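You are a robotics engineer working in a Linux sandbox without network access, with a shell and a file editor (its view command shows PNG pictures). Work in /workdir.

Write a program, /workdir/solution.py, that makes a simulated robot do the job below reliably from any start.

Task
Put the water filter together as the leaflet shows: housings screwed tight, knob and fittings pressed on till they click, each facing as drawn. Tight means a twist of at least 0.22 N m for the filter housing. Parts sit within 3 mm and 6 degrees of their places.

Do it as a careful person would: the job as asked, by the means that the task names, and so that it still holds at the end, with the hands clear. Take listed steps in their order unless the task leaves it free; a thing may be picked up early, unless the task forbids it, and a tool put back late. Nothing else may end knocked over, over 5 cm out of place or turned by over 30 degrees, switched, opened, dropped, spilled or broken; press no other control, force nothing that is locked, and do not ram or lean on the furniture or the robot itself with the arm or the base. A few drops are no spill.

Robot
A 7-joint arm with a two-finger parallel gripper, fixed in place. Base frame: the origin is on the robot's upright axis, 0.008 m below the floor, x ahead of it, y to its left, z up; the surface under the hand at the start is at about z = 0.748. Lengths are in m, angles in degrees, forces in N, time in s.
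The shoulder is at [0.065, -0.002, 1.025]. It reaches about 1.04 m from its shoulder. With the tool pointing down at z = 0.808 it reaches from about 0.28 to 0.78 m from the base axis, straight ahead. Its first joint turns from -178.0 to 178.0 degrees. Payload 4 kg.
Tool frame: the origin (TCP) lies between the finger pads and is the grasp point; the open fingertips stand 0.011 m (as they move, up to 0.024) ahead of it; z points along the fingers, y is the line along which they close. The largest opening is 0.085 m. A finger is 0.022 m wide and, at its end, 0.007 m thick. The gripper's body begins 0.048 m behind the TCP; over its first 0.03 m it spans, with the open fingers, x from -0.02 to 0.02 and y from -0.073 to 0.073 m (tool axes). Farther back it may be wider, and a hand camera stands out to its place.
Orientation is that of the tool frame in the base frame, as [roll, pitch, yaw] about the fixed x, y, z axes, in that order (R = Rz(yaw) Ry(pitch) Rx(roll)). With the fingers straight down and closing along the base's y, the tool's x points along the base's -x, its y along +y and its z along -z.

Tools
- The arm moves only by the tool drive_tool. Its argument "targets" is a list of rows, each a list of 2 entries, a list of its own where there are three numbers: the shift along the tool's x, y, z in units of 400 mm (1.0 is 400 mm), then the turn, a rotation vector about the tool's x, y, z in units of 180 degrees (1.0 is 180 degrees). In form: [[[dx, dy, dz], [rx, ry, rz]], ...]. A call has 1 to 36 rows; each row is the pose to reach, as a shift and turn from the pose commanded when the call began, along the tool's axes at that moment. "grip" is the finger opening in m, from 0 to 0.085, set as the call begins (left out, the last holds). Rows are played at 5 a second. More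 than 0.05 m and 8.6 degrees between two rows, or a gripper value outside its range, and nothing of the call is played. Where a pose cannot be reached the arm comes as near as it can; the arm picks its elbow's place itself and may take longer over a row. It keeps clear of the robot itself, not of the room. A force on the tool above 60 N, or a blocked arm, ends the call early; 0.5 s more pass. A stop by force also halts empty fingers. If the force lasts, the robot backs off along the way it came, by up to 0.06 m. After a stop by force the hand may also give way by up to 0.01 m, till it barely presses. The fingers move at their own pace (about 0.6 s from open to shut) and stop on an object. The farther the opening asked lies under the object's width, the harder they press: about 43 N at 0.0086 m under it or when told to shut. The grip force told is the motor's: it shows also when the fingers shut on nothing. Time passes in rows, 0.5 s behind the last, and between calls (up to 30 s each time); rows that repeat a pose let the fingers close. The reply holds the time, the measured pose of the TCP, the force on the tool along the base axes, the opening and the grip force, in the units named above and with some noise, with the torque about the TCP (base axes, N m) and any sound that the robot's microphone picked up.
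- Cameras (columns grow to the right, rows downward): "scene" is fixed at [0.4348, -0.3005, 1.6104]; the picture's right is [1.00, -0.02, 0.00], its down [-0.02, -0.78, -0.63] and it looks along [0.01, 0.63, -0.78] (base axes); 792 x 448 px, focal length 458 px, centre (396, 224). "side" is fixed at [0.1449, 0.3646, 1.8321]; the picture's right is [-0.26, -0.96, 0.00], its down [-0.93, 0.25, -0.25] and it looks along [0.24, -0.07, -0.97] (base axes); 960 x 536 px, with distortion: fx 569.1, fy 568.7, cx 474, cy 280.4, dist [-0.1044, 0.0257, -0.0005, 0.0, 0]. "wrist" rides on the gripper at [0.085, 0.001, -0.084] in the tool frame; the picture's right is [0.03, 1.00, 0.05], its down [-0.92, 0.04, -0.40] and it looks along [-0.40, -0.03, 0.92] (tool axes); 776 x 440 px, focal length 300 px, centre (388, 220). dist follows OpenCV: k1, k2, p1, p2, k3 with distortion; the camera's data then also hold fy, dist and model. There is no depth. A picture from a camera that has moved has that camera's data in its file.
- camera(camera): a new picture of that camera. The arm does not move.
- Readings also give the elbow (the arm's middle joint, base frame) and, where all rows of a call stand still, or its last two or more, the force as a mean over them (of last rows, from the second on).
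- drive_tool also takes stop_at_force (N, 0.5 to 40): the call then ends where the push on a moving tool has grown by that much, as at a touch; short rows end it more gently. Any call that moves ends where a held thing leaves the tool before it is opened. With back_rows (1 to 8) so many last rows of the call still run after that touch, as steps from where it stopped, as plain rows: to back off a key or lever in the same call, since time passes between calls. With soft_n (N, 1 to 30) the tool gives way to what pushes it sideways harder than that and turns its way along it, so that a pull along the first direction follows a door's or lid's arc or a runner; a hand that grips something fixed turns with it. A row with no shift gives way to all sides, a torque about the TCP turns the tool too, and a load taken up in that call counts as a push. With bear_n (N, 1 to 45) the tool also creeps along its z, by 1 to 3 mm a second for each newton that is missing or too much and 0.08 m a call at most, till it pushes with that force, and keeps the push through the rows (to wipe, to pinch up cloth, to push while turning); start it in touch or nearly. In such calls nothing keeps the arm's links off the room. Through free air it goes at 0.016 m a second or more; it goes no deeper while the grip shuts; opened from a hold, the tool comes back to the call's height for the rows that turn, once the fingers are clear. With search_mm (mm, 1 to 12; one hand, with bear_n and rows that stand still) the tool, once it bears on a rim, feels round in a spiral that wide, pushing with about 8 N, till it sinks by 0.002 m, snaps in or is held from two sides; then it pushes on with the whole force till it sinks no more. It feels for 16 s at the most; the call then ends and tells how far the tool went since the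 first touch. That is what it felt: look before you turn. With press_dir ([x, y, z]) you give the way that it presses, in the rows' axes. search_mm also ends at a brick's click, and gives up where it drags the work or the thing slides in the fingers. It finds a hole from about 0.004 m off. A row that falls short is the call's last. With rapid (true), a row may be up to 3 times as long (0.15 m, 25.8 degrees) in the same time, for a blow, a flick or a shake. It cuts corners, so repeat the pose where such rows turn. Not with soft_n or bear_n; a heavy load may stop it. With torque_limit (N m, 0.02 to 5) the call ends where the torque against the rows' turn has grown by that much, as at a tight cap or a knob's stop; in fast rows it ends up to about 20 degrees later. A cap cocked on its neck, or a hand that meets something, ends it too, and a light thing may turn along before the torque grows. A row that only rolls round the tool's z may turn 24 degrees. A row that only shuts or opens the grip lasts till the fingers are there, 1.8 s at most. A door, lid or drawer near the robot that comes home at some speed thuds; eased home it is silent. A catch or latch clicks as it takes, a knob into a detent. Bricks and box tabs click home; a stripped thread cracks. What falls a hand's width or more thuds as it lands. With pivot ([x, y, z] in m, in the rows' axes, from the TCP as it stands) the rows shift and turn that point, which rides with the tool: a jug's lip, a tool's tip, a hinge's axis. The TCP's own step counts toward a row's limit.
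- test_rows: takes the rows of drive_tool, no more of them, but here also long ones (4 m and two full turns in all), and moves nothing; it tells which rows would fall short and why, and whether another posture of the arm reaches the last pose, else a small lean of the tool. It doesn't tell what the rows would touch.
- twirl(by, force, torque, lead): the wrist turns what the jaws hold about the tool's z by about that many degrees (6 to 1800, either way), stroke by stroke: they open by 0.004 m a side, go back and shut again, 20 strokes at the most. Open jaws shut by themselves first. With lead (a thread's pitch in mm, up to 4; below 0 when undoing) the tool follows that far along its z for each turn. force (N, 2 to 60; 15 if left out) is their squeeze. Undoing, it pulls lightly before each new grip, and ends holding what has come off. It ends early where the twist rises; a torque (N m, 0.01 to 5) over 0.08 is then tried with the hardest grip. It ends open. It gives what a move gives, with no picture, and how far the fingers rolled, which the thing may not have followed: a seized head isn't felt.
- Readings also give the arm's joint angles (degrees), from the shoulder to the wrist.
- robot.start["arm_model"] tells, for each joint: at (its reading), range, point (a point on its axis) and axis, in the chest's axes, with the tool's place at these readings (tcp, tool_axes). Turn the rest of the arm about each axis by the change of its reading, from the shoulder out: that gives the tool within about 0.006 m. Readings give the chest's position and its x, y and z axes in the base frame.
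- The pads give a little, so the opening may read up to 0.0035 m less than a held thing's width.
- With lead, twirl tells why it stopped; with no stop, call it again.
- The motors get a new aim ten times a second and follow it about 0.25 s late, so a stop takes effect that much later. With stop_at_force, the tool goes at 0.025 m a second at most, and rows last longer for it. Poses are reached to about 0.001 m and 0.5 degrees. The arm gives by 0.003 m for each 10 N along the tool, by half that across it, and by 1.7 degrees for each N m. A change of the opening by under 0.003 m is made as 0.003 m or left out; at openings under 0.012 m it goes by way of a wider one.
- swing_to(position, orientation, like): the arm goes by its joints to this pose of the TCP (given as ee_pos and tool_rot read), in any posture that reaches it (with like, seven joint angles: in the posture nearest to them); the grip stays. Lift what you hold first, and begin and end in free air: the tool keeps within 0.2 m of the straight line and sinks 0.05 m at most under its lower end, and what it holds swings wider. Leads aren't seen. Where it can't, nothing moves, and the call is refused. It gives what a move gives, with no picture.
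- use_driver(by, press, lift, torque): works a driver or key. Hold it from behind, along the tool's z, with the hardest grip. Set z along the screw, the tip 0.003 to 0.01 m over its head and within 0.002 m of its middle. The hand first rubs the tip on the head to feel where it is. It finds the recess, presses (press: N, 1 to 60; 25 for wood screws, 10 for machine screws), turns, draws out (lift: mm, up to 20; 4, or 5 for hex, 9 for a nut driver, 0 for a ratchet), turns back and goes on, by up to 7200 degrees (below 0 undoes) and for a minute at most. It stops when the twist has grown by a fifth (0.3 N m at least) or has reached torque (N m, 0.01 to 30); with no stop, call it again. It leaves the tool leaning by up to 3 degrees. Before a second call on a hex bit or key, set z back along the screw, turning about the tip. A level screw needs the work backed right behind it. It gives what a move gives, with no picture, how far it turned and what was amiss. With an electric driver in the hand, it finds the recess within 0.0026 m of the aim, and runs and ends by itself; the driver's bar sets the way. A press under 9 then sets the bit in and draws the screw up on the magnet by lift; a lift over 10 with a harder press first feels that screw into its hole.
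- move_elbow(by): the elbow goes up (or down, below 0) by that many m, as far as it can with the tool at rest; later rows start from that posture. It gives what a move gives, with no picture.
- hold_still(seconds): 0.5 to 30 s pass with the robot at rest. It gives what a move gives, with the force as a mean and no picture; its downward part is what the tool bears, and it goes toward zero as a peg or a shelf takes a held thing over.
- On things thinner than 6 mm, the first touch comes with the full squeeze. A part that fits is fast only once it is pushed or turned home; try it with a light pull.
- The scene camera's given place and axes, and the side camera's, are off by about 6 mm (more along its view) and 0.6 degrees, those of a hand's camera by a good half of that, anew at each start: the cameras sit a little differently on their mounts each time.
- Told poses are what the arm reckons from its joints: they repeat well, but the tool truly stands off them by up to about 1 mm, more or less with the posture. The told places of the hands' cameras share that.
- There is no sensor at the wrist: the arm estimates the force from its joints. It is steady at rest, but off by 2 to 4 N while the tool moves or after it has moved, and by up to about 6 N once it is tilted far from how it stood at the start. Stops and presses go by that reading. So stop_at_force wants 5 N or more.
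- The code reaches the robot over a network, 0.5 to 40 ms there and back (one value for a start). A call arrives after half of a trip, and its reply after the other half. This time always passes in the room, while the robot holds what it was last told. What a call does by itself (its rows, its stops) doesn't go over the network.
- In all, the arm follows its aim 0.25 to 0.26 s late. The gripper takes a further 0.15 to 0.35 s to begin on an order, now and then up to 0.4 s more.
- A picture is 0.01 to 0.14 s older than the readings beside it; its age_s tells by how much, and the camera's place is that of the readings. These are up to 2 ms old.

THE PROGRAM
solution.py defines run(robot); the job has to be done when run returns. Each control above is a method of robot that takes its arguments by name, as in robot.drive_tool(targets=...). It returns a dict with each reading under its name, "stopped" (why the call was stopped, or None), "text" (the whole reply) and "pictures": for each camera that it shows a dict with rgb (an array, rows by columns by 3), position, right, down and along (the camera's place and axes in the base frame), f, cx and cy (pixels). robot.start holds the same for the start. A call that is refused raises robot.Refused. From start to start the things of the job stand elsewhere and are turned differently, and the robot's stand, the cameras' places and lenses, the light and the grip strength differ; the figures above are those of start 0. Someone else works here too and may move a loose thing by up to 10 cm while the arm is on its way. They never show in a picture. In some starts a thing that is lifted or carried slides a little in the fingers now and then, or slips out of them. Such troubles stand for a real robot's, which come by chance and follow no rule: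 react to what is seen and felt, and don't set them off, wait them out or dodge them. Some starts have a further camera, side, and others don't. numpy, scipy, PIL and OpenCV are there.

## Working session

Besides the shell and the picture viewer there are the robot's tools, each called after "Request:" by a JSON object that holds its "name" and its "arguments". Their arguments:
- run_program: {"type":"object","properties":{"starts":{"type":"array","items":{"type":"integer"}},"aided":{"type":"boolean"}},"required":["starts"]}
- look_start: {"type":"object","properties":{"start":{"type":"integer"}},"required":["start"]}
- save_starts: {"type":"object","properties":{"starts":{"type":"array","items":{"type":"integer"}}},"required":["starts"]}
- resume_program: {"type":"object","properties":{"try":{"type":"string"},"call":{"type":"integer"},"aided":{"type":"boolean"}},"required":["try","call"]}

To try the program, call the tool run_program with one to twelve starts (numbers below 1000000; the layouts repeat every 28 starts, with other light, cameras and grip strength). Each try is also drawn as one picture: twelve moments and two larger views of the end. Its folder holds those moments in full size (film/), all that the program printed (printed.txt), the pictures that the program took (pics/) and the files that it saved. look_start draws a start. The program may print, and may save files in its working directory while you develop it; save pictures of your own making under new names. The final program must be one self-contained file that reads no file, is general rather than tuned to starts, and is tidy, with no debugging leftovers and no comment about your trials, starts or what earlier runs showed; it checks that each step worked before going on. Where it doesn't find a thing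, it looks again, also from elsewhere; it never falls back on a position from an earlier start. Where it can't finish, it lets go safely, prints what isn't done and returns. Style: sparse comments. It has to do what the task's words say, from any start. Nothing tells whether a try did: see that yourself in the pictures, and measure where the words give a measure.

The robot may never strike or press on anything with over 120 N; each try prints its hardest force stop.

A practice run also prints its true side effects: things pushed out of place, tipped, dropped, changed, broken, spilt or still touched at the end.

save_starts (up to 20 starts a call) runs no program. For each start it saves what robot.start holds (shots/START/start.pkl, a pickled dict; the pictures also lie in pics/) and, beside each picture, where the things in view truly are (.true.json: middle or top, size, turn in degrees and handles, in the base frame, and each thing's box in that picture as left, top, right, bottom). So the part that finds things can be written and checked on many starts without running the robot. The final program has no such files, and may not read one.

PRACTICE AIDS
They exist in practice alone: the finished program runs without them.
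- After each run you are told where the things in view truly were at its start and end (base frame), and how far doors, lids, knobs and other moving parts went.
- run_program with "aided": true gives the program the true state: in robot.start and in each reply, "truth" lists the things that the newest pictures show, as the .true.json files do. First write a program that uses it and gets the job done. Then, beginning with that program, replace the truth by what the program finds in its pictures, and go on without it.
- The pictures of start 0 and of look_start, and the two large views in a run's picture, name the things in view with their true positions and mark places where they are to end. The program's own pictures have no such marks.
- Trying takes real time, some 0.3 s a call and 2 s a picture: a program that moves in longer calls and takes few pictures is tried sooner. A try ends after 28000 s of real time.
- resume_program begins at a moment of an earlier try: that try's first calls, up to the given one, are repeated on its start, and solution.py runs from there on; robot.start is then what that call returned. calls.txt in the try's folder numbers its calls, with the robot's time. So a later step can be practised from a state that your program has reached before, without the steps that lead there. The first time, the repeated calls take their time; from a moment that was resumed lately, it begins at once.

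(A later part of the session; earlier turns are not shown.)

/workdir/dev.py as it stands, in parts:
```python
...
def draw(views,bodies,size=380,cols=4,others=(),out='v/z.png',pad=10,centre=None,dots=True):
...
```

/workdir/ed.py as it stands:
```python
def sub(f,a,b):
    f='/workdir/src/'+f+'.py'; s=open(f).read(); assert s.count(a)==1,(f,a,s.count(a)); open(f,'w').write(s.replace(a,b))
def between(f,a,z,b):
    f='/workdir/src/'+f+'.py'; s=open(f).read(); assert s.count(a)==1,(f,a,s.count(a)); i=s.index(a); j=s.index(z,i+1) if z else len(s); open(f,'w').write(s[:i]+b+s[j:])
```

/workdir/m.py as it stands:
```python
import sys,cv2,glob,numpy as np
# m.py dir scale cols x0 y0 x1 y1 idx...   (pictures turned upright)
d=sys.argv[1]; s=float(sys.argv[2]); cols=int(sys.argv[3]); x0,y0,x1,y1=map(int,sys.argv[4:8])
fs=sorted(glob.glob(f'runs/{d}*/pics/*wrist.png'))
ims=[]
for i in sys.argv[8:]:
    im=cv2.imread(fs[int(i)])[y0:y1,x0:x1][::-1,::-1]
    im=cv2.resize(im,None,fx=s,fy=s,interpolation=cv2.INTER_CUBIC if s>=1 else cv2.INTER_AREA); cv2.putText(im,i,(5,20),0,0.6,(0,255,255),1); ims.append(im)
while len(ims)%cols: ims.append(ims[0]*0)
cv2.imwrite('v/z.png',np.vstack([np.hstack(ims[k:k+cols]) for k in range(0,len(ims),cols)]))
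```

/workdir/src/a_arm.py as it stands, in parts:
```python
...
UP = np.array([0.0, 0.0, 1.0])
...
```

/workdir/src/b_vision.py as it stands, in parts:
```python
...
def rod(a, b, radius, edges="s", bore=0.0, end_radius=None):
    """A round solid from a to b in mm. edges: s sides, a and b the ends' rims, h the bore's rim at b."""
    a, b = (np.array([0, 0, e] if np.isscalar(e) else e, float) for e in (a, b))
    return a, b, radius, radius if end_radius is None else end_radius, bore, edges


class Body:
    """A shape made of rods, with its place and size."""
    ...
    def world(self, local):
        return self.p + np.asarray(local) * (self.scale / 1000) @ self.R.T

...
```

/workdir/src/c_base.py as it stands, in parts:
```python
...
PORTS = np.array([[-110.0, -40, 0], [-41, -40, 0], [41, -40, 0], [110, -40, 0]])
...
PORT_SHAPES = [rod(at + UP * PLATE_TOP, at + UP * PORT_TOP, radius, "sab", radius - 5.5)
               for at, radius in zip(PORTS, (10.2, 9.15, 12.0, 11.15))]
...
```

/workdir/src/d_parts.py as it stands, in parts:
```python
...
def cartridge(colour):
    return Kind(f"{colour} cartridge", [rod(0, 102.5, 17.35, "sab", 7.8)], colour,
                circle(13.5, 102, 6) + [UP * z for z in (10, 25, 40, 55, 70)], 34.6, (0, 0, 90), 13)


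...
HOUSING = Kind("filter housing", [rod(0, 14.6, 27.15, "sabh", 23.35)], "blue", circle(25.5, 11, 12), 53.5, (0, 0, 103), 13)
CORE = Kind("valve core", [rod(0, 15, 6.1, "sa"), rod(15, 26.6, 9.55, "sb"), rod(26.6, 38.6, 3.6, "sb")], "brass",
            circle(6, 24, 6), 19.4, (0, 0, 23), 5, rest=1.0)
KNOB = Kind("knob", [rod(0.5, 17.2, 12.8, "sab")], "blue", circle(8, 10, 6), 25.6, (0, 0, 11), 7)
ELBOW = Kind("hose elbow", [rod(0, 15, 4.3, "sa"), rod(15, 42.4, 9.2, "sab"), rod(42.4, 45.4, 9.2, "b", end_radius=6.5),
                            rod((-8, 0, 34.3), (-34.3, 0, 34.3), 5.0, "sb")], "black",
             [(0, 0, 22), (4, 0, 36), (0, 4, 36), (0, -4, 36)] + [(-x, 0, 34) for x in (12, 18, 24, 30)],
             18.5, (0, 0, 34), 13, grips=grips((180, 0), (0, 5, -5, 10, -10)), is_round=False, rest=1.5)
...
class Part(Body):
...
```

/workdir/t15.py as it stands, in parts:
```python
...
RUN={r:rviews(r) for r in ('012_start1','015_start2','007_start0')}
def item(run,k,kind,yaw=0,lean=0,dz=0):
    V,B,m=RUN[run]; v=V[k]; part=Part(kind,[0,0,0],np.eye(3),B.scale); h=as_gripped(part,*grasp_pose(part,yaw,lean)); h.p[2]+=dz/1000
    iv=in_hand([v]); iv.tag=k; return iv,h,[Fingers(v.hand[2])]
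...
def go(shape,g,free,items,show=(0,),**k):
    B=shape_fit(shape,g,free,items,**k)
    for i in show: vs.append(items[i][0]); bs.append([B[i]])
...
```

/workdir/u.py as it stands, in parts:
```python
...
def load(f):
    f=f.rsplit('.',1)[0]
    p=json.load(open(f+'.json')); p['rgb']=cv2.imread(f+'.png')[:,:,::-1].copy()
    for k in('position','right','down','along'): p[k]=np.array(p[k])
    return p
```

View /workdir/v/z.png

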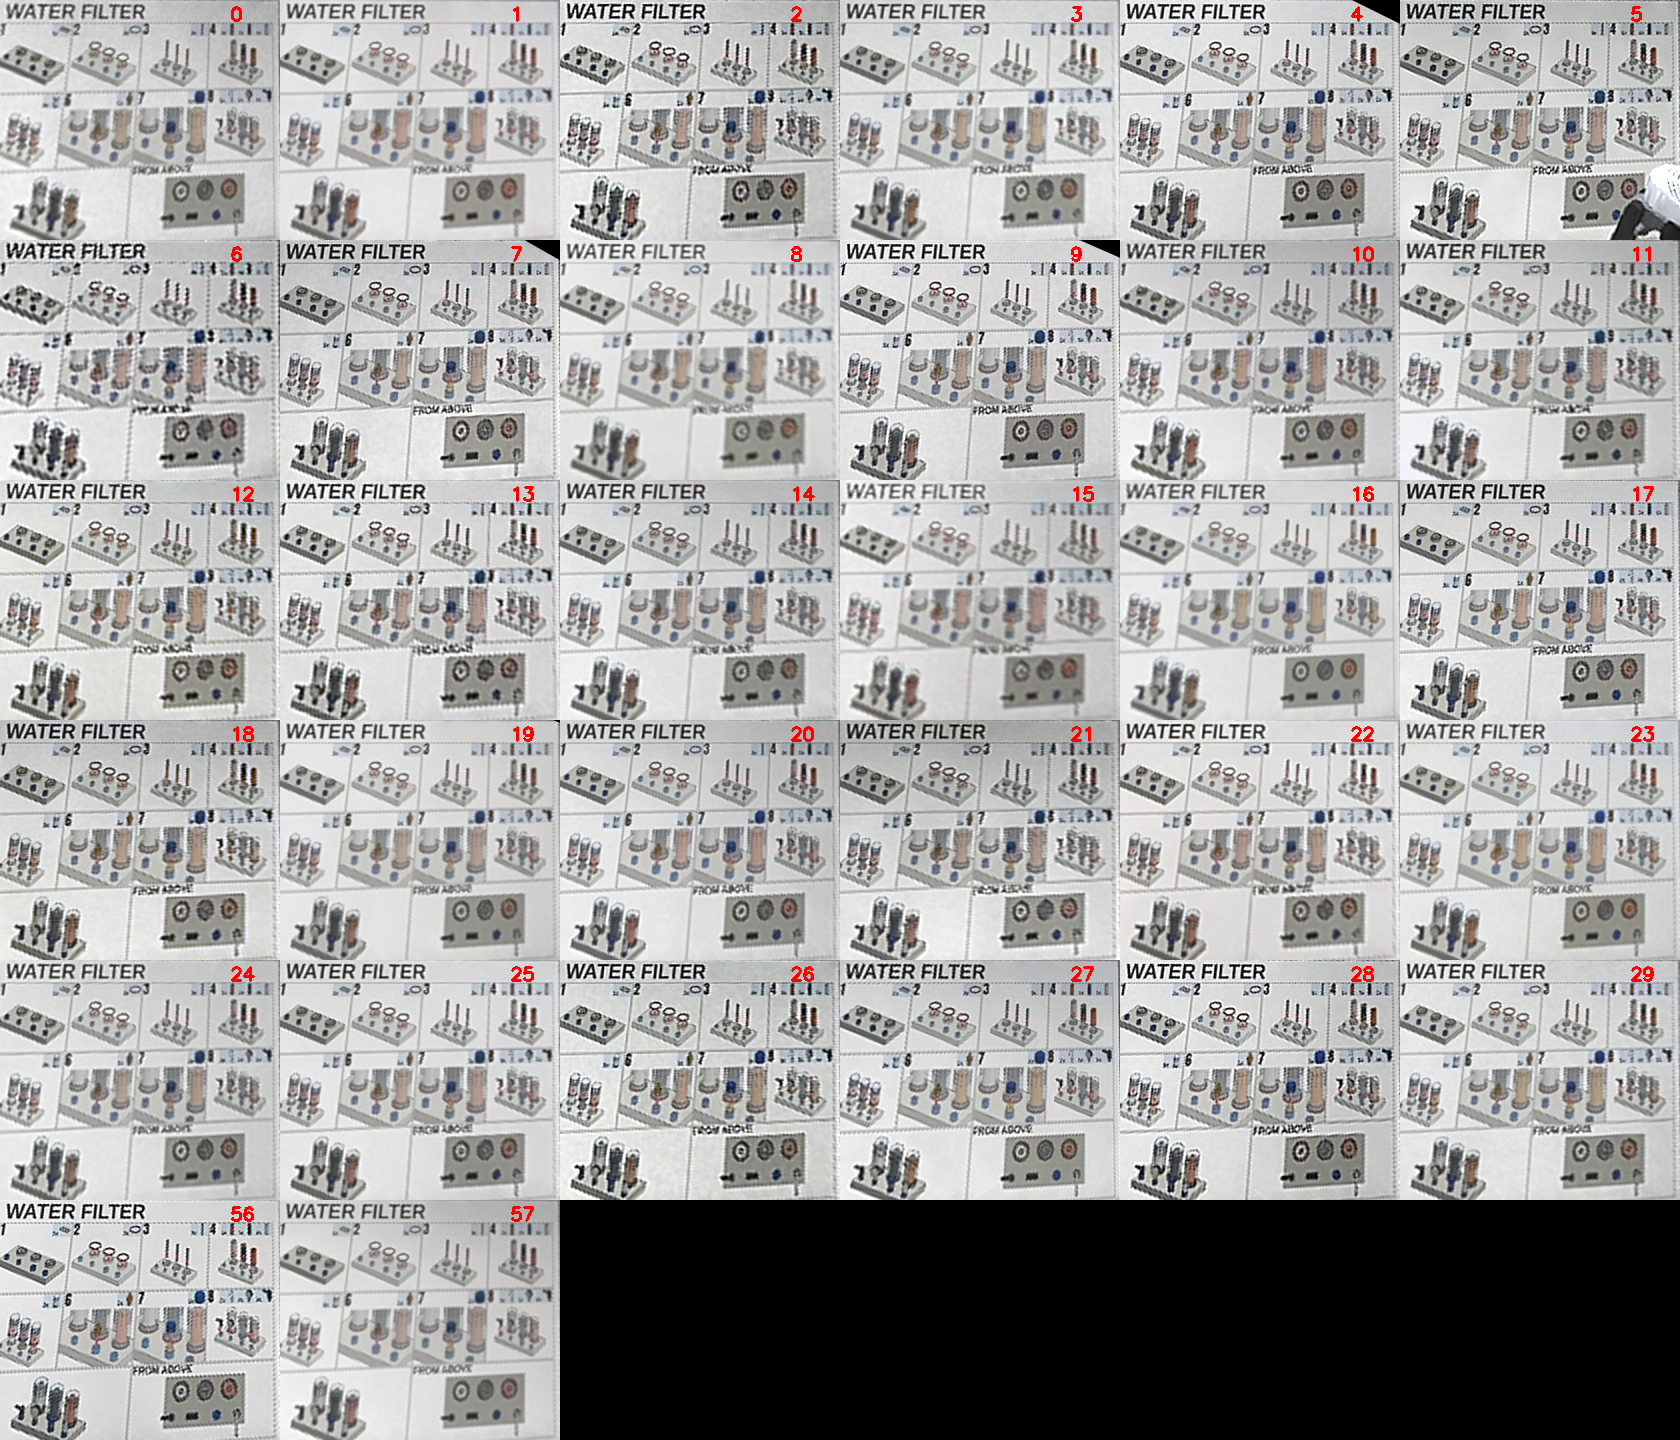

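```bash
cd /workdir && cat t15.py; sed -n 1,400p runs/015_start2/log.txt | grep -v "^     (" | cut -c1-170 | sed -n 12,150p
```

```text
from dev import *
RUN={r:rviews(r) for r in ('012_start1','015_start2','007_start0')}
def item(run,k,kind,yaw=0,lean=0,dz=0):
    V,B,m=RUN[run]; v=V[k]; part=Part(kind,[0,0,0],np.eye(3),B.scale); h=as_gripped(part,*grasp_pose(part,yaw,lean)); h.p[2]+=dz/1000
    iv=in_hand([v]); iv.tag=k; return iv,h,[Fingers(v.hand[2])]
vs=[];bs=[]
def go(shape,g,free,items,show=(0,),**k):
    B=shape_fit(shape,g,free,items,**k)
    for i in show: vs.append(items[i][0]); bs.append([B[i]])
go(lambda g:[rod(0,g['h'],g['r'],'sabh',g['b'])],dict(h=14.6,r=27.15,b=23.35),dict(h=1,r=.3,b=.5),[item('012_start1',k,HOUSING) for k in (67,68,72,77)]+[item('015_start2',k,HOUSING) for k in (73,74,80,81)],(4,5))
go(lambda g:[rod(0,102.5,g['r'],'sa'),rod(95,g['h'],g['rt'],'bh',g['b'])],dict(h=103,r=17.35,rt=17.35,b=7.8),dict(h=.3,r=.3,rt=.5,b=1),[item('012_start1',k,CARTRIDGES[0]) for k in (48,49,54,55,60,61)],(1,4))
go(lambda g:[rod(g['f'],15,g['r0'],'sa'),rod(g['a'],g['h'],g['r1'],'sab'),rod(26,g['t'],g['r2'],'sb')],dict(f=.5,a=15,h=26.6,t=38.6,r0=6.1,r1=9.55,r2=3.6),dict(f=1,a=1,h=1,t=1,r0=.3,r1=.3,r2=.3),[item('012_start1',k,CORE) for k in (83,84,85)]+[item('007_start0',31,CORE)],(3,))
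go(lambda g:[rod(g['f'],g['h'],g['r'],'sab')],dict(f=.5,h=17.2,r=12.8),dict(f=1,h=1,r=.3),[item('012_start1',k,KNOB,0,-8) for k in (89,90,91)])
go(lambda g:ELBOW.shape,dict(f=0),dict(f=1),[item('012_start1',k,ELBOW,180,24) for k in (95,96)],(0,1))
for v in vs[-2:]: v.rgb=255*(v.rgb/255)**.6
draw(vs,bs,390)
  pressure gauge [0.39, 0.2, 0.17]
sealing ring 53.6 call 36
   plan 1.39 (10, 0, 0, -16) (318,693,755.8 y137 t1.0)
   look 15 0.1,0.9,0.3/-0.1,-0.9,0.0 1.0
   look 16 -0.8,-0.6,-0.0/-0.0,-0.3,0.0 0.9
   grip e 0.3 -0.2 0.5 F -2.5 -0.2 -0.6 w 6.4 45.1
     held -0.9,-0.4,0.3/0.7,-0.2,0.0 0.25 -1.6,0.4,-2.9/-8.2,-1.6,-0.1 0.56
   base 17 [-1.1  0.2] 0.1 0.9 [  45.9 -130.6]
     held 0.8,-0.3,-0.3/-1.3,0.6,-0.0 0.56 0.1,-0.1,0.9/-2.2,0.3,-0.1 0.56
   base 18 [ 0.1 -0.4] -0.0 0.68 [  47.  -126.6]
   down [0. 0.] 41.2 e 0.3 -0.1 0.6 F -2.3 1.1 0.9 w 6.4 45.5
   ring 19 -0.6,0.0,6.9/-0.0,14.0,0.0
   truth [-81.   29.9] yaw -11.9 tilt 20 [24.3 54.7]
   ring push 11.2 e 0.0 0.0 0.0 F -2.6 -1.9 3.1 w 48.0 0.9 stopped in row 15: touch
   ring 20 -0.6,0.0,9.9/-0.0,14.0,0.0
   truth [-81.   29.9] yaw -11.9 tilt 20 [24.3 54.7]
   ring push 12.1 e 0.0 0.0 0.0 F -1.6 -0.9 0.8 w 48.4 1.3 stopped in row 15: touch
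   ring 21 -0.6,0.0,9.9/-0.0,14.0,0.0
   truth [-81.   29.9] yaw -11.9 tilt 20 [24.3 54.7]
   ring push 12.2 e 0.0 0.0 0.0 F -3.1 -2.4 1.6 w 48.4 0.2 stopped in row 15: touch
   ring 22 -0.6,0.0,9.9/-0.0,14.0,0.0
   truth [-81.   29.9] yaw -11.9 tilt 20 [24.3 54.7]
   ring push 12.7 e 0.0 0.0 0.0 F -2.6 -1.4 2.0 w 48.4 0.3 stopped in row 6: touch
   check 23 -0.6,-0.1,-0.5/-0.0,0.1,0.0 0.75
   truth [-81.   29.9] yaw -11.9 tilt 20 [24.3 54.7]
sealing ring 135.5 call 84
   plan 2.96 (10, 0, 0, -10) (254,740,755.8 y137 t0.6)
   look 24 0.4,0.9,0.2/-0.1,-0.2,0.0 1.0
   look 25 -0.5,-0.8,0.2/0.2,-0.6,-0.0 0.94
   grip e -0.2 0.3 0.2 F -2.7 -0.9 0.3 w 6.4 45.4
     held -0.2,-0.1,-2.1/-5.5,-0.3,0.0 0.53 -1.6,0.6,0.7/-10.0,-0.4,-0.0 0.57
   base 26 [0.4 0.4] -0.0 0.87 [  35.1 -121.4]
     held -0.2,-0.2,-0.2/-1.1,-0.8,-0.0 0.57 0.4,0.2,-1.0/-3.3,-0.1,-0.0 0.61
   base 27 [-0.1  0.2] -0.0 0.77 [  33.6 -117.9]
   down [0. 0.] 42.3 e 0.1 -0.0 1.7 F -3.4 -1.3 2.9 w 6.4 45.7
   ring 28 -0.5,0.3,6.9/7.0,12.1,-0.0
   truth [ 0.6 29.2] yaw -151.8 tilt 17 [27.2 49.8]
   ring push 15.5 e 0.0 0.0 0.0 F -2.3 -0.6 0.4 w 48.4 0.1 stopped in row 5: touch
   ring 29 -0.6,0.0,6.9/-0.0,14.0,-0.0
   truth [ 0.6 29.2] yaw -151.8 tilt 16 [28.2 49.8]
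   ring push 0.7 e 0.7 -0.2 0.7 F -1.2 -0.1 -0.1 w 48.4 0.0
   ring 30 -0.1,-0.3,3.4/-6.1,3.5,-0.0
   truth [-0.2 28.7] yaw -154.8 tilt 0 [28.2 32.1]
   ring push 0.0 e -0.3 -0.7 0.0 F -2.2 -0.1 -0.8 w 48.4 0.0
   ring 31 0.0,0.0,0.0/0.0,0.0,0.0
   truth [-0.2 28.7] yaw -154.8 tilt 0 [28.2 32.1]
   check 32 -2.1,-0.5,-4.5/-0.2,0.1,0.0 0.85
   truth [-0.2 28.7] yaw -154.8 tilt 0 [28.2 32.1]
sealing ring 204.2 call 130
   plan 4.62 (340, 0, 0, -22) (182,798,756.5 y138 t0.1)
   look 33 -0.7,1.5,0.3/-0.3,-0.6,0.0 0.94
   look 34 -0.7,-1.5,-0.8/0.7,0.3,0.0 0.93
   grip e 0.1 -0.6 -0.5 F -3.9 -0.1 1.0 w 6.8 46.0
     held -1.7,-0.4,0.4/0.8,0.4,0.1 0.31 -1.1,1.2,-2.8/-7.5,0.3,0.0 0.54
   base 35 [0.5 0.1] 0.0 0.91 [   7.9 -133.6]
     held -0.1,-0.0,-0.5/-1.6,1.0,0.0 0.54 -0.8,-0.4,-0.1/-0.7,-0.5,0.0 0.59
   base 36 [0.2 0.3] 0.0 0.89 [   9.5 -128.4]
   down [0. 0.] 42.1 e 0.3 -0.6 1.5 F -2.7 1.0 2.5 w 6.8 45.9
   ring 37 0.0,0.0,0.0/0.0,0.0,0.0
   truth [81.4 29.4] yaw -167.9 tilt 0 [28.2 32.1]
   check 38 -1.1,2.2,-3.7/0.1,-0.0,-0.0 0.81
   truth [81.4 29.4] yaw -167.9 tilt 0 [28.2 32.1]
core tube 236.1 call 153
   plan 0.31 (20, 0, 0, 0) (193,631,749.0 y0 t0.1)
   look 39 -0.3,-0.1,-0.1/-0.1,-0.0,-0.0 0.99
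   look 40 0.1,-0.0,-0.1/0.0,-0.0,0.0 0.88
   grip e -0.6 -0.8 0.9 F -1.2 -0.4 -0.2 w 14.8 46.3
     held -0.9,-0.2,-0.0/0.1,-0.1,-0.0 0.68 -0.0,-0.2,-2.3/0.1,0.3,-0.0 0.67
   base 41 [-0.6 -0. ] -0.1 0.96 [-43.  121.8]
     held 0.0,0.0,-0.0/-0.0,0.2,0.0 0.83 0.0,0.0,-0.1/-0.0,0.3,0.0 0.83
   base 42 [ 0.  -0.1] 0.0 0.84 [-40.5 116.8]
   down [0. 0.] 27.6 e -0.0 -0.5 0.9 F -2.9 -1.4 2.0 w 14.8 46.7
   check 43 -0.5,-0.6,0.1/0.1,-0.5,-0.0 0.83
   truth [-82.7  28.1] yaw 81.2 tilt 0 [ 28.2 142.3]
core tube 263.0 call 173
   plan 0.29 (20, 0, 0, 0) (244,576,748.8 y0 t0.2)
   look 44 0.3,-0.2,0.0/-0.0,-0.1,0.0 0.96
   look 45 -0.6,0.2,-0.5/0.1,-0.2,0.0 0.84
   grip e -0.2 -0.3 0.4 F -1.9 1.0 0.1 w 14.8 46.6
     held 1.5,-0.5,0.0/0.1,0.6,-0.0 0.59 1.7,-0.5,-0.3/0.1,0.7,-0.0 0.6
   base 46 [0.2 0.1] 0.1 0.95 [  23.3 -134.1]
     held -0.1,0.5,0.0/-0.2,0.1,0.0 0.69 -7.9,0.5,-0.6/-0.3,-5.6,-0.0 0.64
   base 47 [-0.1 -0.1] -0.0 0.82 [  21.4 -131.1]
   down [0. 0.] 26.7 e 0.1 0.2 -0.0 F -4.5 0.0 1.5 w 14.8 46.9
   check 48 -0.2,0.2,-1.4/-0.3,0.3,-0.0 0.68
   truth [ 0.1 29.9] yaw -5.9 tilt 0 [ 28.2 142.3]
core tube 294.2 call 195
   plan 0.56 (140, 0, 0, 0) (124,698,748.8 y0 t0.2)
   look 49 -0.8,-0.5,-0.0/-0.1,-0.0,-0.0 0.77
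   look 50 0.4,0.1,0.3/0.0,-0.0,0.0 0.73
   grip e -0.2 -0.1 -0.1 F -2.4 0.4 0.5 w 14.0 47.3
     held 1.2,-0.3,-0.0/0.1,0.6,-0.0 0.69 1.4,-0.3,-0.3/0.1,0.9,-0.0 0.65
   base 51 [0.7 0.4] -0.0 0.94 [  41.  -119.3]
     held -1.0,0.4,-0.0/-0.2,-0.3,0.0 0.82 -5.9,0.2,-0.0/-0.1,-4.2,-0.0 0.57
   base 52 [-0.3  0.1] -0.0 0.8 [  39.4 -114.2]
   down [0. 0.] 27.3 e 0.2 -0.4 0.6 F -2.4 -0.1 2.1 w 14.0 47.3
   check 53 -0.4,-0.3,-1.9/0.3,0.3,0.0 0.63
   truth [83.  28.9] yaw 8.2 tilt 0 [ 28.2 142.3]
white cartridge 328.0 call 217
   plan 0.76 (80, 0, 0, 0) (139,567,749.4 y0 t0.1)
   look 54 0.7,0.1,0.8/-0.2,0.0,0.0 0.94
   look 55 0.0,0.1,1.1/-0.4,-0.0,0.0 0.9
   grip e -0.1 0.0 0.0 F -2.1 0.2 -0.2 w 34.8 47.0
     held 0.7,-0.3,0.3/0.0,0.3,-0.0 0.72 -0.1,-0.4,3.0/0.2,0.4,-0.0 0.85
   base 56 [-0.6 -0.3] -0.1 0.96 [-28.3 127.3]
     held -0.4,0.3,0.2/-0.1,-0.1,0.0 0.71 -0.5,0.3,0.6/-0.1,-0.0,0.0 0.74
   base 57 [0.1 0.2] -0.0 0.97 [-28.2 126.4]
   down [0. 0.] 135.8 e 0.0 0.0 0.0 F -4.0 0.5 2.0 w 34.8 46.5 stopped in row 4: touch
     held -0.3,-0.2,0.2/0.3,-0.2,-0.0 0.74 -0.7,-0.2,1.7/0.3,0.1,-0.0 0.76
   base 58 [ 0.2 -0.2] 0.0 0.92 [-28.3 125.9]
   down [0.7 0. ] 142.9 e 0.0 0.0 0.0 F -2.2 0.0 0.7 w 34.8 46.6 stopped in row 3: touch
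   down [0.4 0.6] 47.7 e 0.0 0.0 0.0 F -2.4 -1.2 0.9 w 34.8 47.0 stopped in row 27: touch
   down [-0.3  0.6] 29.2 e 0.3 -0.1 2.6 F -1.0 -2.2 5.6 w 34.8 46.8
   check 59 0.4,0.4,0.8/0.2,-0.8,0.0 0.87
   truth [-82.4  29.2] yaw -146.8 tilt 0 [ 28.2 130.5]
black cartridge 370.8 call 247
   plan 0.75 (40, 0, 0, 0) (44,652,748.8 y0 t0.2)
   look 60 -0.5,-0.2,0.6/-0.1,-0.1,-0.0 0.93
   look 61 0.3,-0.8,-0.4/-0.1,-0.1,-0.0 0.96
   grip e 0.2 -0.1 0.1 F -1.3 -1.1 0.5 w 34.8 46.6
     held 0.3,0.1,0.4/-0.1,-0.2,-0.0 0.88 0.1,0.1,1.4/-0.1,0.0,-0.0 0.9
   base 62 [-0.  -0.5] -0.0 0.9 [  18.9 -105.5]
     held -0.2,-0.0,0.3/-0.0,0.2,-0.0 0.89 -0.2,-0.0,0.2/-0.0,0.2,-0.0 0.89
   base 63 [-0.1 -0. ] 0.0 0.86 [  18.8 -105.8]
   down [0. 0.] 133.5 e 0.0 0.0 0.0 F -2.4 -0.1 0.2 w 34.8 46.5 stopped in row 5: touch
     held -0.3,0.0,0.3/0.0,-0.0,0.0 0.92 -0.3,0.0,0.4/0.0,-0.0,-0.0 0.92
   base 64 [0.2 0.3] 0.0 0.86 [  18.5 -105.4]
   down [0.7 0. ] 133.3 e 0.0 0.0 0.0 F -1.8 -0.4 1.4 w 34.8 46.2 stopped in row 6: touch
   down [0.4 0.6] 133.3 e 0.0 0.0 0.0 F -4.2 0.5 0.0 w 34.8 46.1 stopped in row 3: touch
   down [-0.3  0.6] 26.6 e -0.8 -0.5 -0.1 F -1.2 -0.7 2.3 w 34.8 46.6
   check 65 -1.3,-0.1,-1.5/-0.2,0.1,-0.0 0.85
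   truth [-0.4 28.5] yaw 108.2 tilt 0 [ 28.2 130.5]
orange cartridge 412.3 call 277
   plan 0.72 (20, 0, 0, 0) (179,516,748.3 y0 t0.0)
   look 66 0.9,-0.0,-0.1/-0.1,-0.1,-0.0 0.97
   look 67 0.2,-0.1,0.6/0.1,-0.1,0.0 0.93
   grip e 0.5 0.2 0.0 F -3.5 0.4 1.7 w 35.6 46.2
     held -0.6,-0.0,0.1/0.1,-0.2,0.0 0.85 -0.6,-0.0,0.1/0.1,-0.2,0.0 0.85
   base 68 [0.3 0.4] 0.0 0.95 [ 18.6 -97.9]
```

```bash
cd /workdir && sed -n '/orange cartridge 412/,$p' runs/015_start2/log.txt | cut -c1-200 | sed -n 8,75p; python m.py 015_start2 3 3 300 150 500 330 18 19 23 27 28 29
```

```text
     held -0.1,-0.1,0.1/0.1,0.1,0.0 0.82 -0.1,-0.1,-0.0/0.1,0.0,0.0 0.82
   base 69 [-0.1 -0.1] 0.0 0.95 [ 18.3 -97.4]
   down [0. 0.] 27.0 e 0.9 -0.3 0.3 F -2.5 -0.4 0.2 w 35.6 45.6
   check 70 0.3,0.4,-1.2/0.2,0.2,-0.0 0.9
   truth [82.9 29.2] yaw -87.8 tilt 0 [ 28.2 130.5]
filter housing 443.0 call 299
   plan 0.31 (0, 0, 0, 0) (506,202,748.6 y0 t0.1)
   look 71 -0.2,-1.2,-0.3/0.0,0.0,-0.0 0.87
   look 72 -0.0,-0.2,0.7/0.0,0.1,-0.0 0.86
   grip e 0.4 0.1 -0.0 F -1.2 -0.6 1.1 w 53.6 45.9
     held -0.9,-0.0,-0.1/0.0,-0.1,0.0 0.63 -1.1,0.0,0.2/-0.0,-0.3,0.0 0.61
   base 73 [-0.1 -0.1] -0.1 0.91 [-56.5 116.3]
     held -0.6,0.3,0.1/-0.1,0.0,-0.0 0.41 -0.7,0.3,0.1/-0.1,-0.1,-0.0 0.4
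   base 74 [-0.3  0.1] 0.0 0.91 [-52.8 110.6]
   down [0. 0.] 45.9 e 0.0 0.0 0.0 F -0.8 0.4 -0.2 w 53.6 46.7 stopped in row 2: touch
     held 1.5,0.0,0.1/-0.0,0.8,0.0 0.45 1.2,-0.1,1.0/0.1,0.9,-0.0 0.46
   base 75 [-0.  -0.1] 0.0 0.89 [-52.7 110.3]
     held 0.0,0.2,0.1/-0.1,0.3,0.0 0.45 0.0,0.2,0.1/-0.1,0.3,0.0 0.45
   base 76 [-0.  -0.1] 0.0 0.9 [-52.5 110. ]
   down [0.7 0. ] 45.4 e 0.0 0.0 0.0 F -3.4 1.5 0.4 w 53.6 46.1 stopped in row 2: touch
   down [0.4 0.6] 45.1 e 0.0 0.0 0.0 F -1.6 1.0 -0.1 w 53.6 46.3 stopped in row 2: touch
   down [-0.3  0.6] 44.1 e 0.0 0.0 0.0 F -1.2 1.5 0.1 w 53.6 46.2 stopped in row 2: touch
   down [-0.7  0. ] 43.8 e 0.0 0.0 0.0 F -3.2 1.2 -0.3 w 53.6 45.9 stopped in row 2: touch
   twirl 45.3 e 0.0 0.0 0.0 F -3.2 0.0 0.2 w 66.4 0.1 fingers rolled: 352.0 strokes: 4 stopped: the twist at the wrist rose to the torque asked for
    twist 0.09
    twist 0.18
    twist 0.19
    twist 0.01
    twist 0.03
    twist 0.06
    twist 0.04
    twist 0.19
    twist 0.01
    twist 0.02
   twirl 40.8 e 0.0 0.0 0.0 F -1.9 1.2 1.0 w 67.2 0.1 fingers rolled: 670.0 strokes: 5
   twirl 39.7 e 0.0 0.0 0.0 F -3.2 0.2 0.3 w 66.4 0.0 fingers rolled: 194.0 strokes: 4 stopped: the twist at the wrist rose to the torque asked for
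    twist 0.00
    twist 0.01
    twist -0.07
    twist 0.06
    twist 0.04
    twist 0.09
    twist -0.07
    twist -0.13
    twist 0.04
    twist 0.10
   twirl 39.7 e 0.0 0.0 0.0 F -2.6 -0.2 1.0 w 68.0 0.2 fingers rolled: 11.0 strokes: 2 stopped: the twist at the wrist rose to the torque asked for
    twist 0.31
    twist 0.33
    twist 0.58
   check 77 -0.9,0.4,1.3/0.3,0.0,-0.0 0.6
   truth [-82.3  29.4] yaw -78.7 tilt 0 [ 32.1 149.2]
filter housing 665.6 call 371
   plan 0.29 (0, 0, 0, 0) (601,129,748.5 y0 t0.0)
   look 78 0.3,-0.7,-0.1/0.0,0.0,-0.0 0.77
   look 79 -0.4,0.0,-0.1/0.0,0.0,-0.0 0.88
   grip e -0.5 0.2 1.0 F -2.9 1.3 0.9 w 53.6 46.1
     held -0.0,-0.0,-0.4/-0.0,-0.5,-0.0 0.73 -0.1,-0.0,-0.3/-0.0,-0.6,-0.0 0.73
   base 80 [-0.  -0.1] 0.0 0.95 [  18.  -126.3]
     held -0.3,-0.3,-0.0/0.2,0.1,0.0 0.53 1.9,-0.3,6.9/0.1,1.1,0.0 0.46
   base 81 [0.1 0.6] -0.0 0.88 [  16.8 -124.7]
   down [0. 0.] 39.4 e 0.0 0.0 0.0 F -2.9 -0.8 -0.3 w 53.6 46.7 stopped in row 2: touch
   twirl 34.2 e 0.0 0.0 0.0 F -2.8 -0.5 0.7 w 67.6 0.1 fingers rolled: 720.0 strokes: 5
   twirl 34.1 e 0.0 0.0 0.0 F -1.5 -0.3 0.4 w 67.2 0.1 fingers rolled: 98.0 strokes: 4 stopped: the twist at the wrist rose to the torque asked for
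    twist -0.11
    twist -0.12
    twist -0.28
    twist -0.26
```

View /workdir/v/z.png

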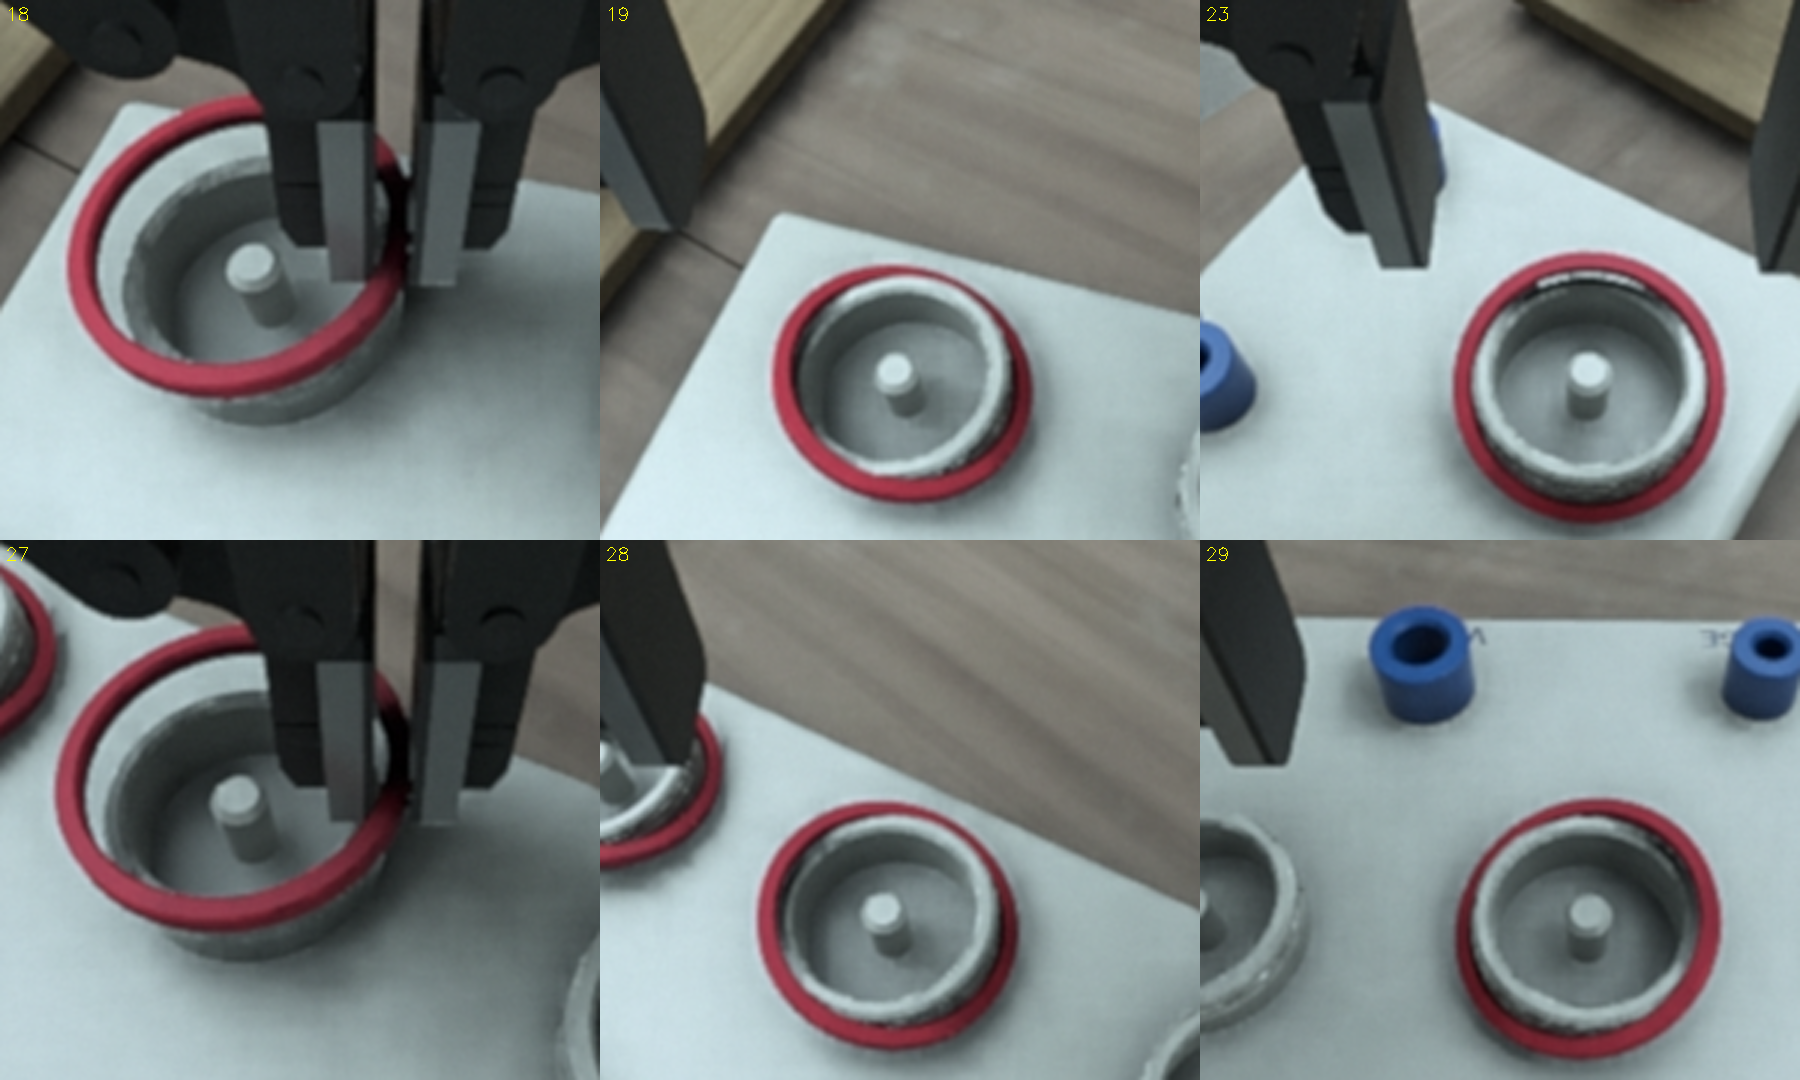

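```bash
cd /workdir && grep -n "look\|^[a-z]" runs/012_start1/log.txt | tail -16 | cut -c1-60 | tr '\n' ';'; python m.py 012_start1 2 3 240 100 540 340 82 88 94 99 104 105
```

```text
188:   look 76 0.2,0.0,0.0/0.0,-0.0,-0.0 0.79;201:valve core 725.0 call 321;203:   look 81 0.4,-0.2,0.1/-0.0,-0.5,-0.0 0.84;204:   look 82 -0.1,0.8,0.7/-0.3,1.0,-0.0 0.72;218:knob 761.3 call 351;220:   look 87 0.5,0.4,0.2/-0.0,-0.0,-0.0 0.8;221:   look 88 0.4,0.2,0.5/-0.1,-0.0,-0.0 0.89;233:hose elbow 802.6 call 385;235:   look 93 -0.5,-0.4,-0.3/-0.2,0.4,0.2 0.72;236:   look 94 -0.4,-0.4,-0.6/-0.1,0.2,-0.9 0.76;265:pressure gauge 862.8 call 444;267:   look 100 0.8,0.5,-0.3/0.1,0.3,-0.1 0.82;268:   look 101 0.2,-0.5,-1.0/-0.3,-0.2,-0.1 0.89;278:spout 896.9 call 470;280:   look 105 0.9,-1.2,0.3/-0.9,-0.0,1.8 0.71;281:   look 106 -0.1,-0.4,0.4/-0.5,0.4,2.0 0.77;
```

View /workdir/v/z.png

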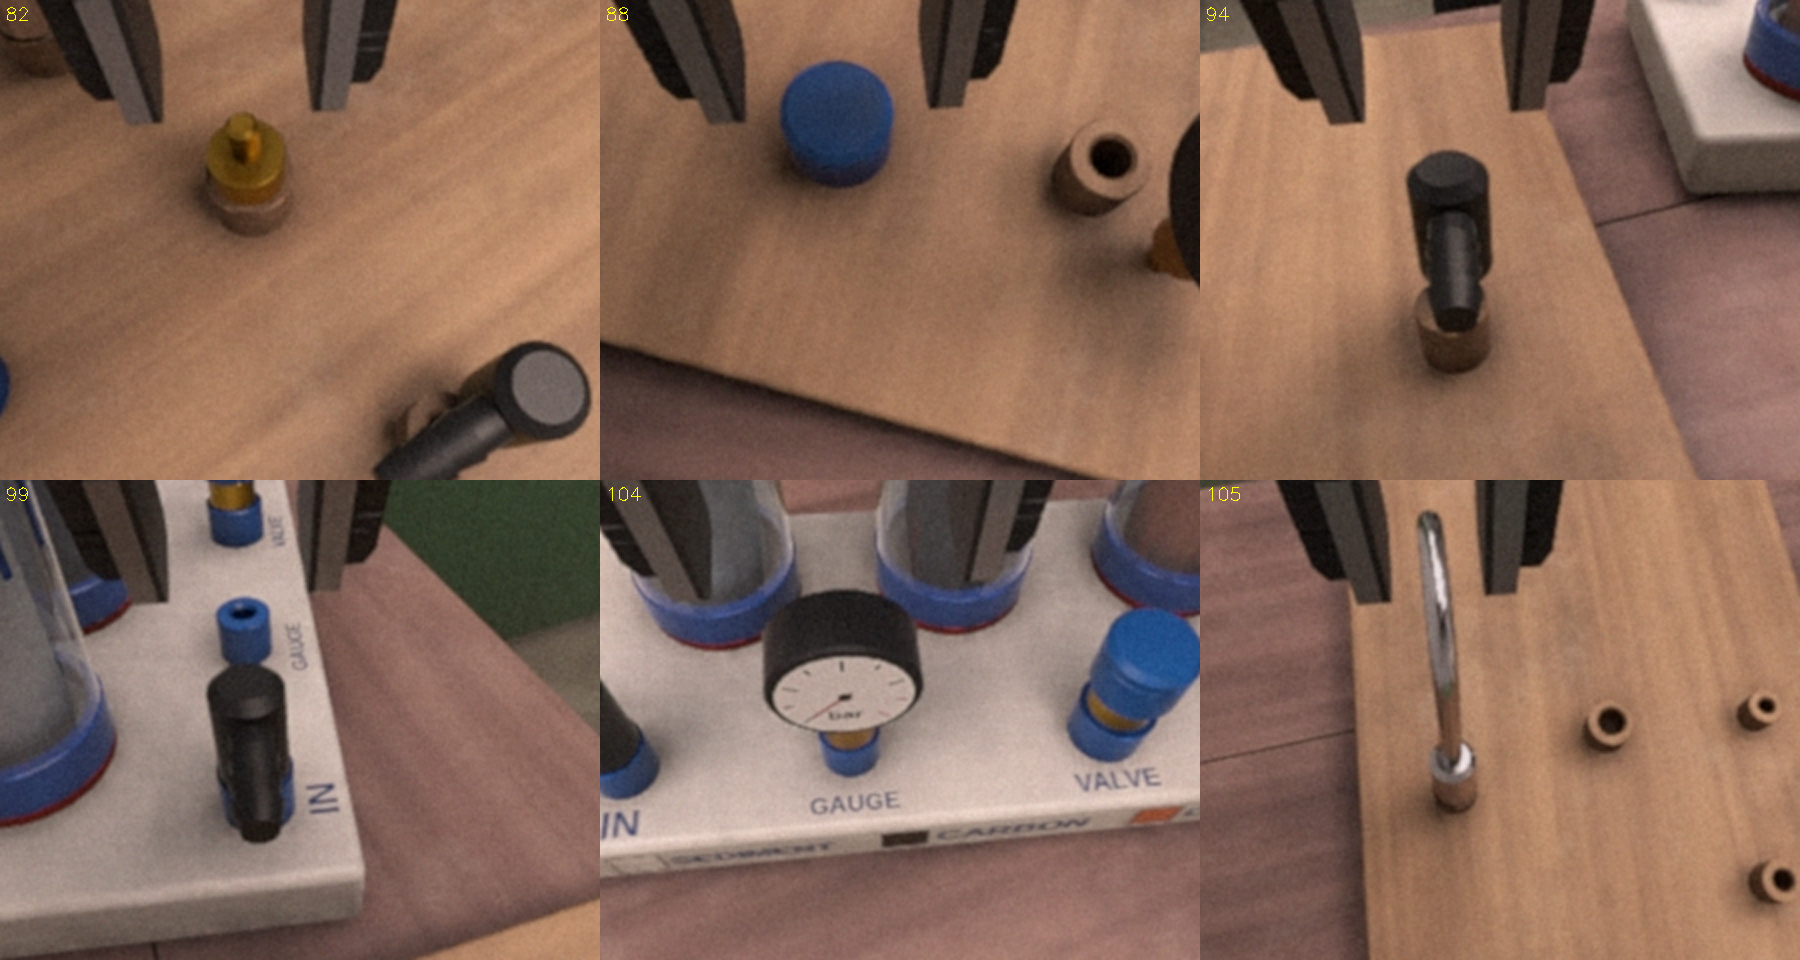

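```bash
cd /workdir && tail -4 runs/015_start0/log.txt | cut -c1-250; cat > e1.py <<'E'
from ed import *
sub('d_parts','rod(0, 102.5, 17.35, "sab", 7.8)','rod(0, 102.5, 17.15, "sab", 7.8)')
sub('d_parts','[rod(0, 15, 6.1, "sa"), rod(15, 26.6, 9.55, "sb"), rod(26.6, 38.6, 3.6, "sb")]','[rod(1.2, 14.6, 6.4, "sa"), rod(14.6, 26.4, 9.4, "sb"), rod(26.4, 38.2, 3.7, "sb")]')
sub('d_parts','rod(0.5, 17.2, 12.8, "sab")','rod(0.7, 17.1, 12.6, "sab")')
sub('d_parts','rod(15, 42.4, 9.2, "sab")','rod(15, 42.4, 9.2, "sa")')
sub('d_parts','rod((-8, 0, 34.3), (-34.3, 0, 34.3), 5.0, "sb")]','rod((-8, 0, 34.3), (-26, 0, 34.3), 5.1), rod((-26, 0, 34.3), (-34.3, 0, 34.3), 5.3, "sb", end_radius=3.6)]')
E
python e1.py; cat > t17.py <<'E'
exec(open('t15.py').read().split("go(lambda g:[rod(0,g['h']")[0])
V,B,m=RUN['012_start1']
import pickle
st=pickle.load(open('runs/012_start1/state385.pkl','rb'))
e=[Part(ELBOW,p,R,B.scale) for n,p,R in st['loose'] if n=='hose elbow'][0]
es=Part(ELBOW,B.world(PORTS[0]+UP*29.5),B.R,B.scale)
port=Body(PORT_SHAPES,B.p,B.R,B.scale); collar=Body([rod(0,14,8.5)],e.p,e.R,e.scale)
sh=lambda g:[rod(g['f'],15,g['r0'],"sa"),rod(g['a'],g['h'],g['r1'],"sa"),rod(g['h'],g['t'],g['r1'],"b",end_radius=g['rt']),rod((-8,0,g['z']),(-g['x1'],0,g['z']),g['rb']),rod((-g['x1'],0,g['z']),(-g['x2'],0,g['z']),g['rc'],"sb",end_radius=g['re'])]
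g=dict(f=.5,r0=4.3,a=15,h=42.4,t=45.4,r1=9.2,rt=6.5,z=34.3,x1=26,x2=34.3,rb=5.1,rc=5.3,re=3.6)
go(sh,g,{k:(.4 if k[0]=='r' else 1) for k in g},[item('012_start1',k,ELBOW,180,24) for k in (95,96)]+[(V[k],e,[collar]) for k in (82,88,93,94)]+[(V[99],es,[port])],(0,1,2,3,5,6),spread=(1e-3,1e-3,5e-4,.015,.015,.015))
for v in vs: v.rgb=255*(v.rgb/255)**.6
draw(vs,bs,330,cols=6)
E
python t17.py
```

```text
   look 25 -0.2,0.2,-0.6/-0.1,0.8,0.0 0.93
   grip e -1.8 -0.5 0.2 F 1.2 0.6 -0.3 w 5.9 41.8
it didn't come up e 0.0 0.0 0.0 F 0.7 -0.2 -2.5 w 0.0 30.4 stopped in row 4: the held thing left the tool
  MISHAP it didn't come up
{'f': 0.97, 'r0': 4.55, 'a': 15.05, 'h': 42.41, 't': 44.64, 'r1': 9.2, 'rt': 6.56, 'z': 34.31, 'x1': 26.65, 'x2': 34.45, 'rb': 5.33, 'rc': 5.81, 're': 4.17} [0.52, 0.59, 0.81, nan, 0.76, 0.86, 0.73]
[[0.7, -0.0, -0.2], [0.3, -0.2, 0.2], [0.4, 0.3, -0.1], [0.0, 0.0, 0.0], [-0.4, -0.0, -0.0], [-0.3, -0.0, -0.2], [-0.1, -0.3, 0.1]]/workdir/dev.py:109: RuntimeWarning: Mean of empty slice.
  print({k:round(float(g[k]),2) for k in names},[float(((abs(e)<.8)&(m[3]>.2)).mean().round(2)) for e,m in zip(err(x),M)])
numpy/_core/_methods.py:144: RuntimeWarning: invalid value encountered in scalar divide
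  ret = ret.dtype.type(ret / rcount)
```

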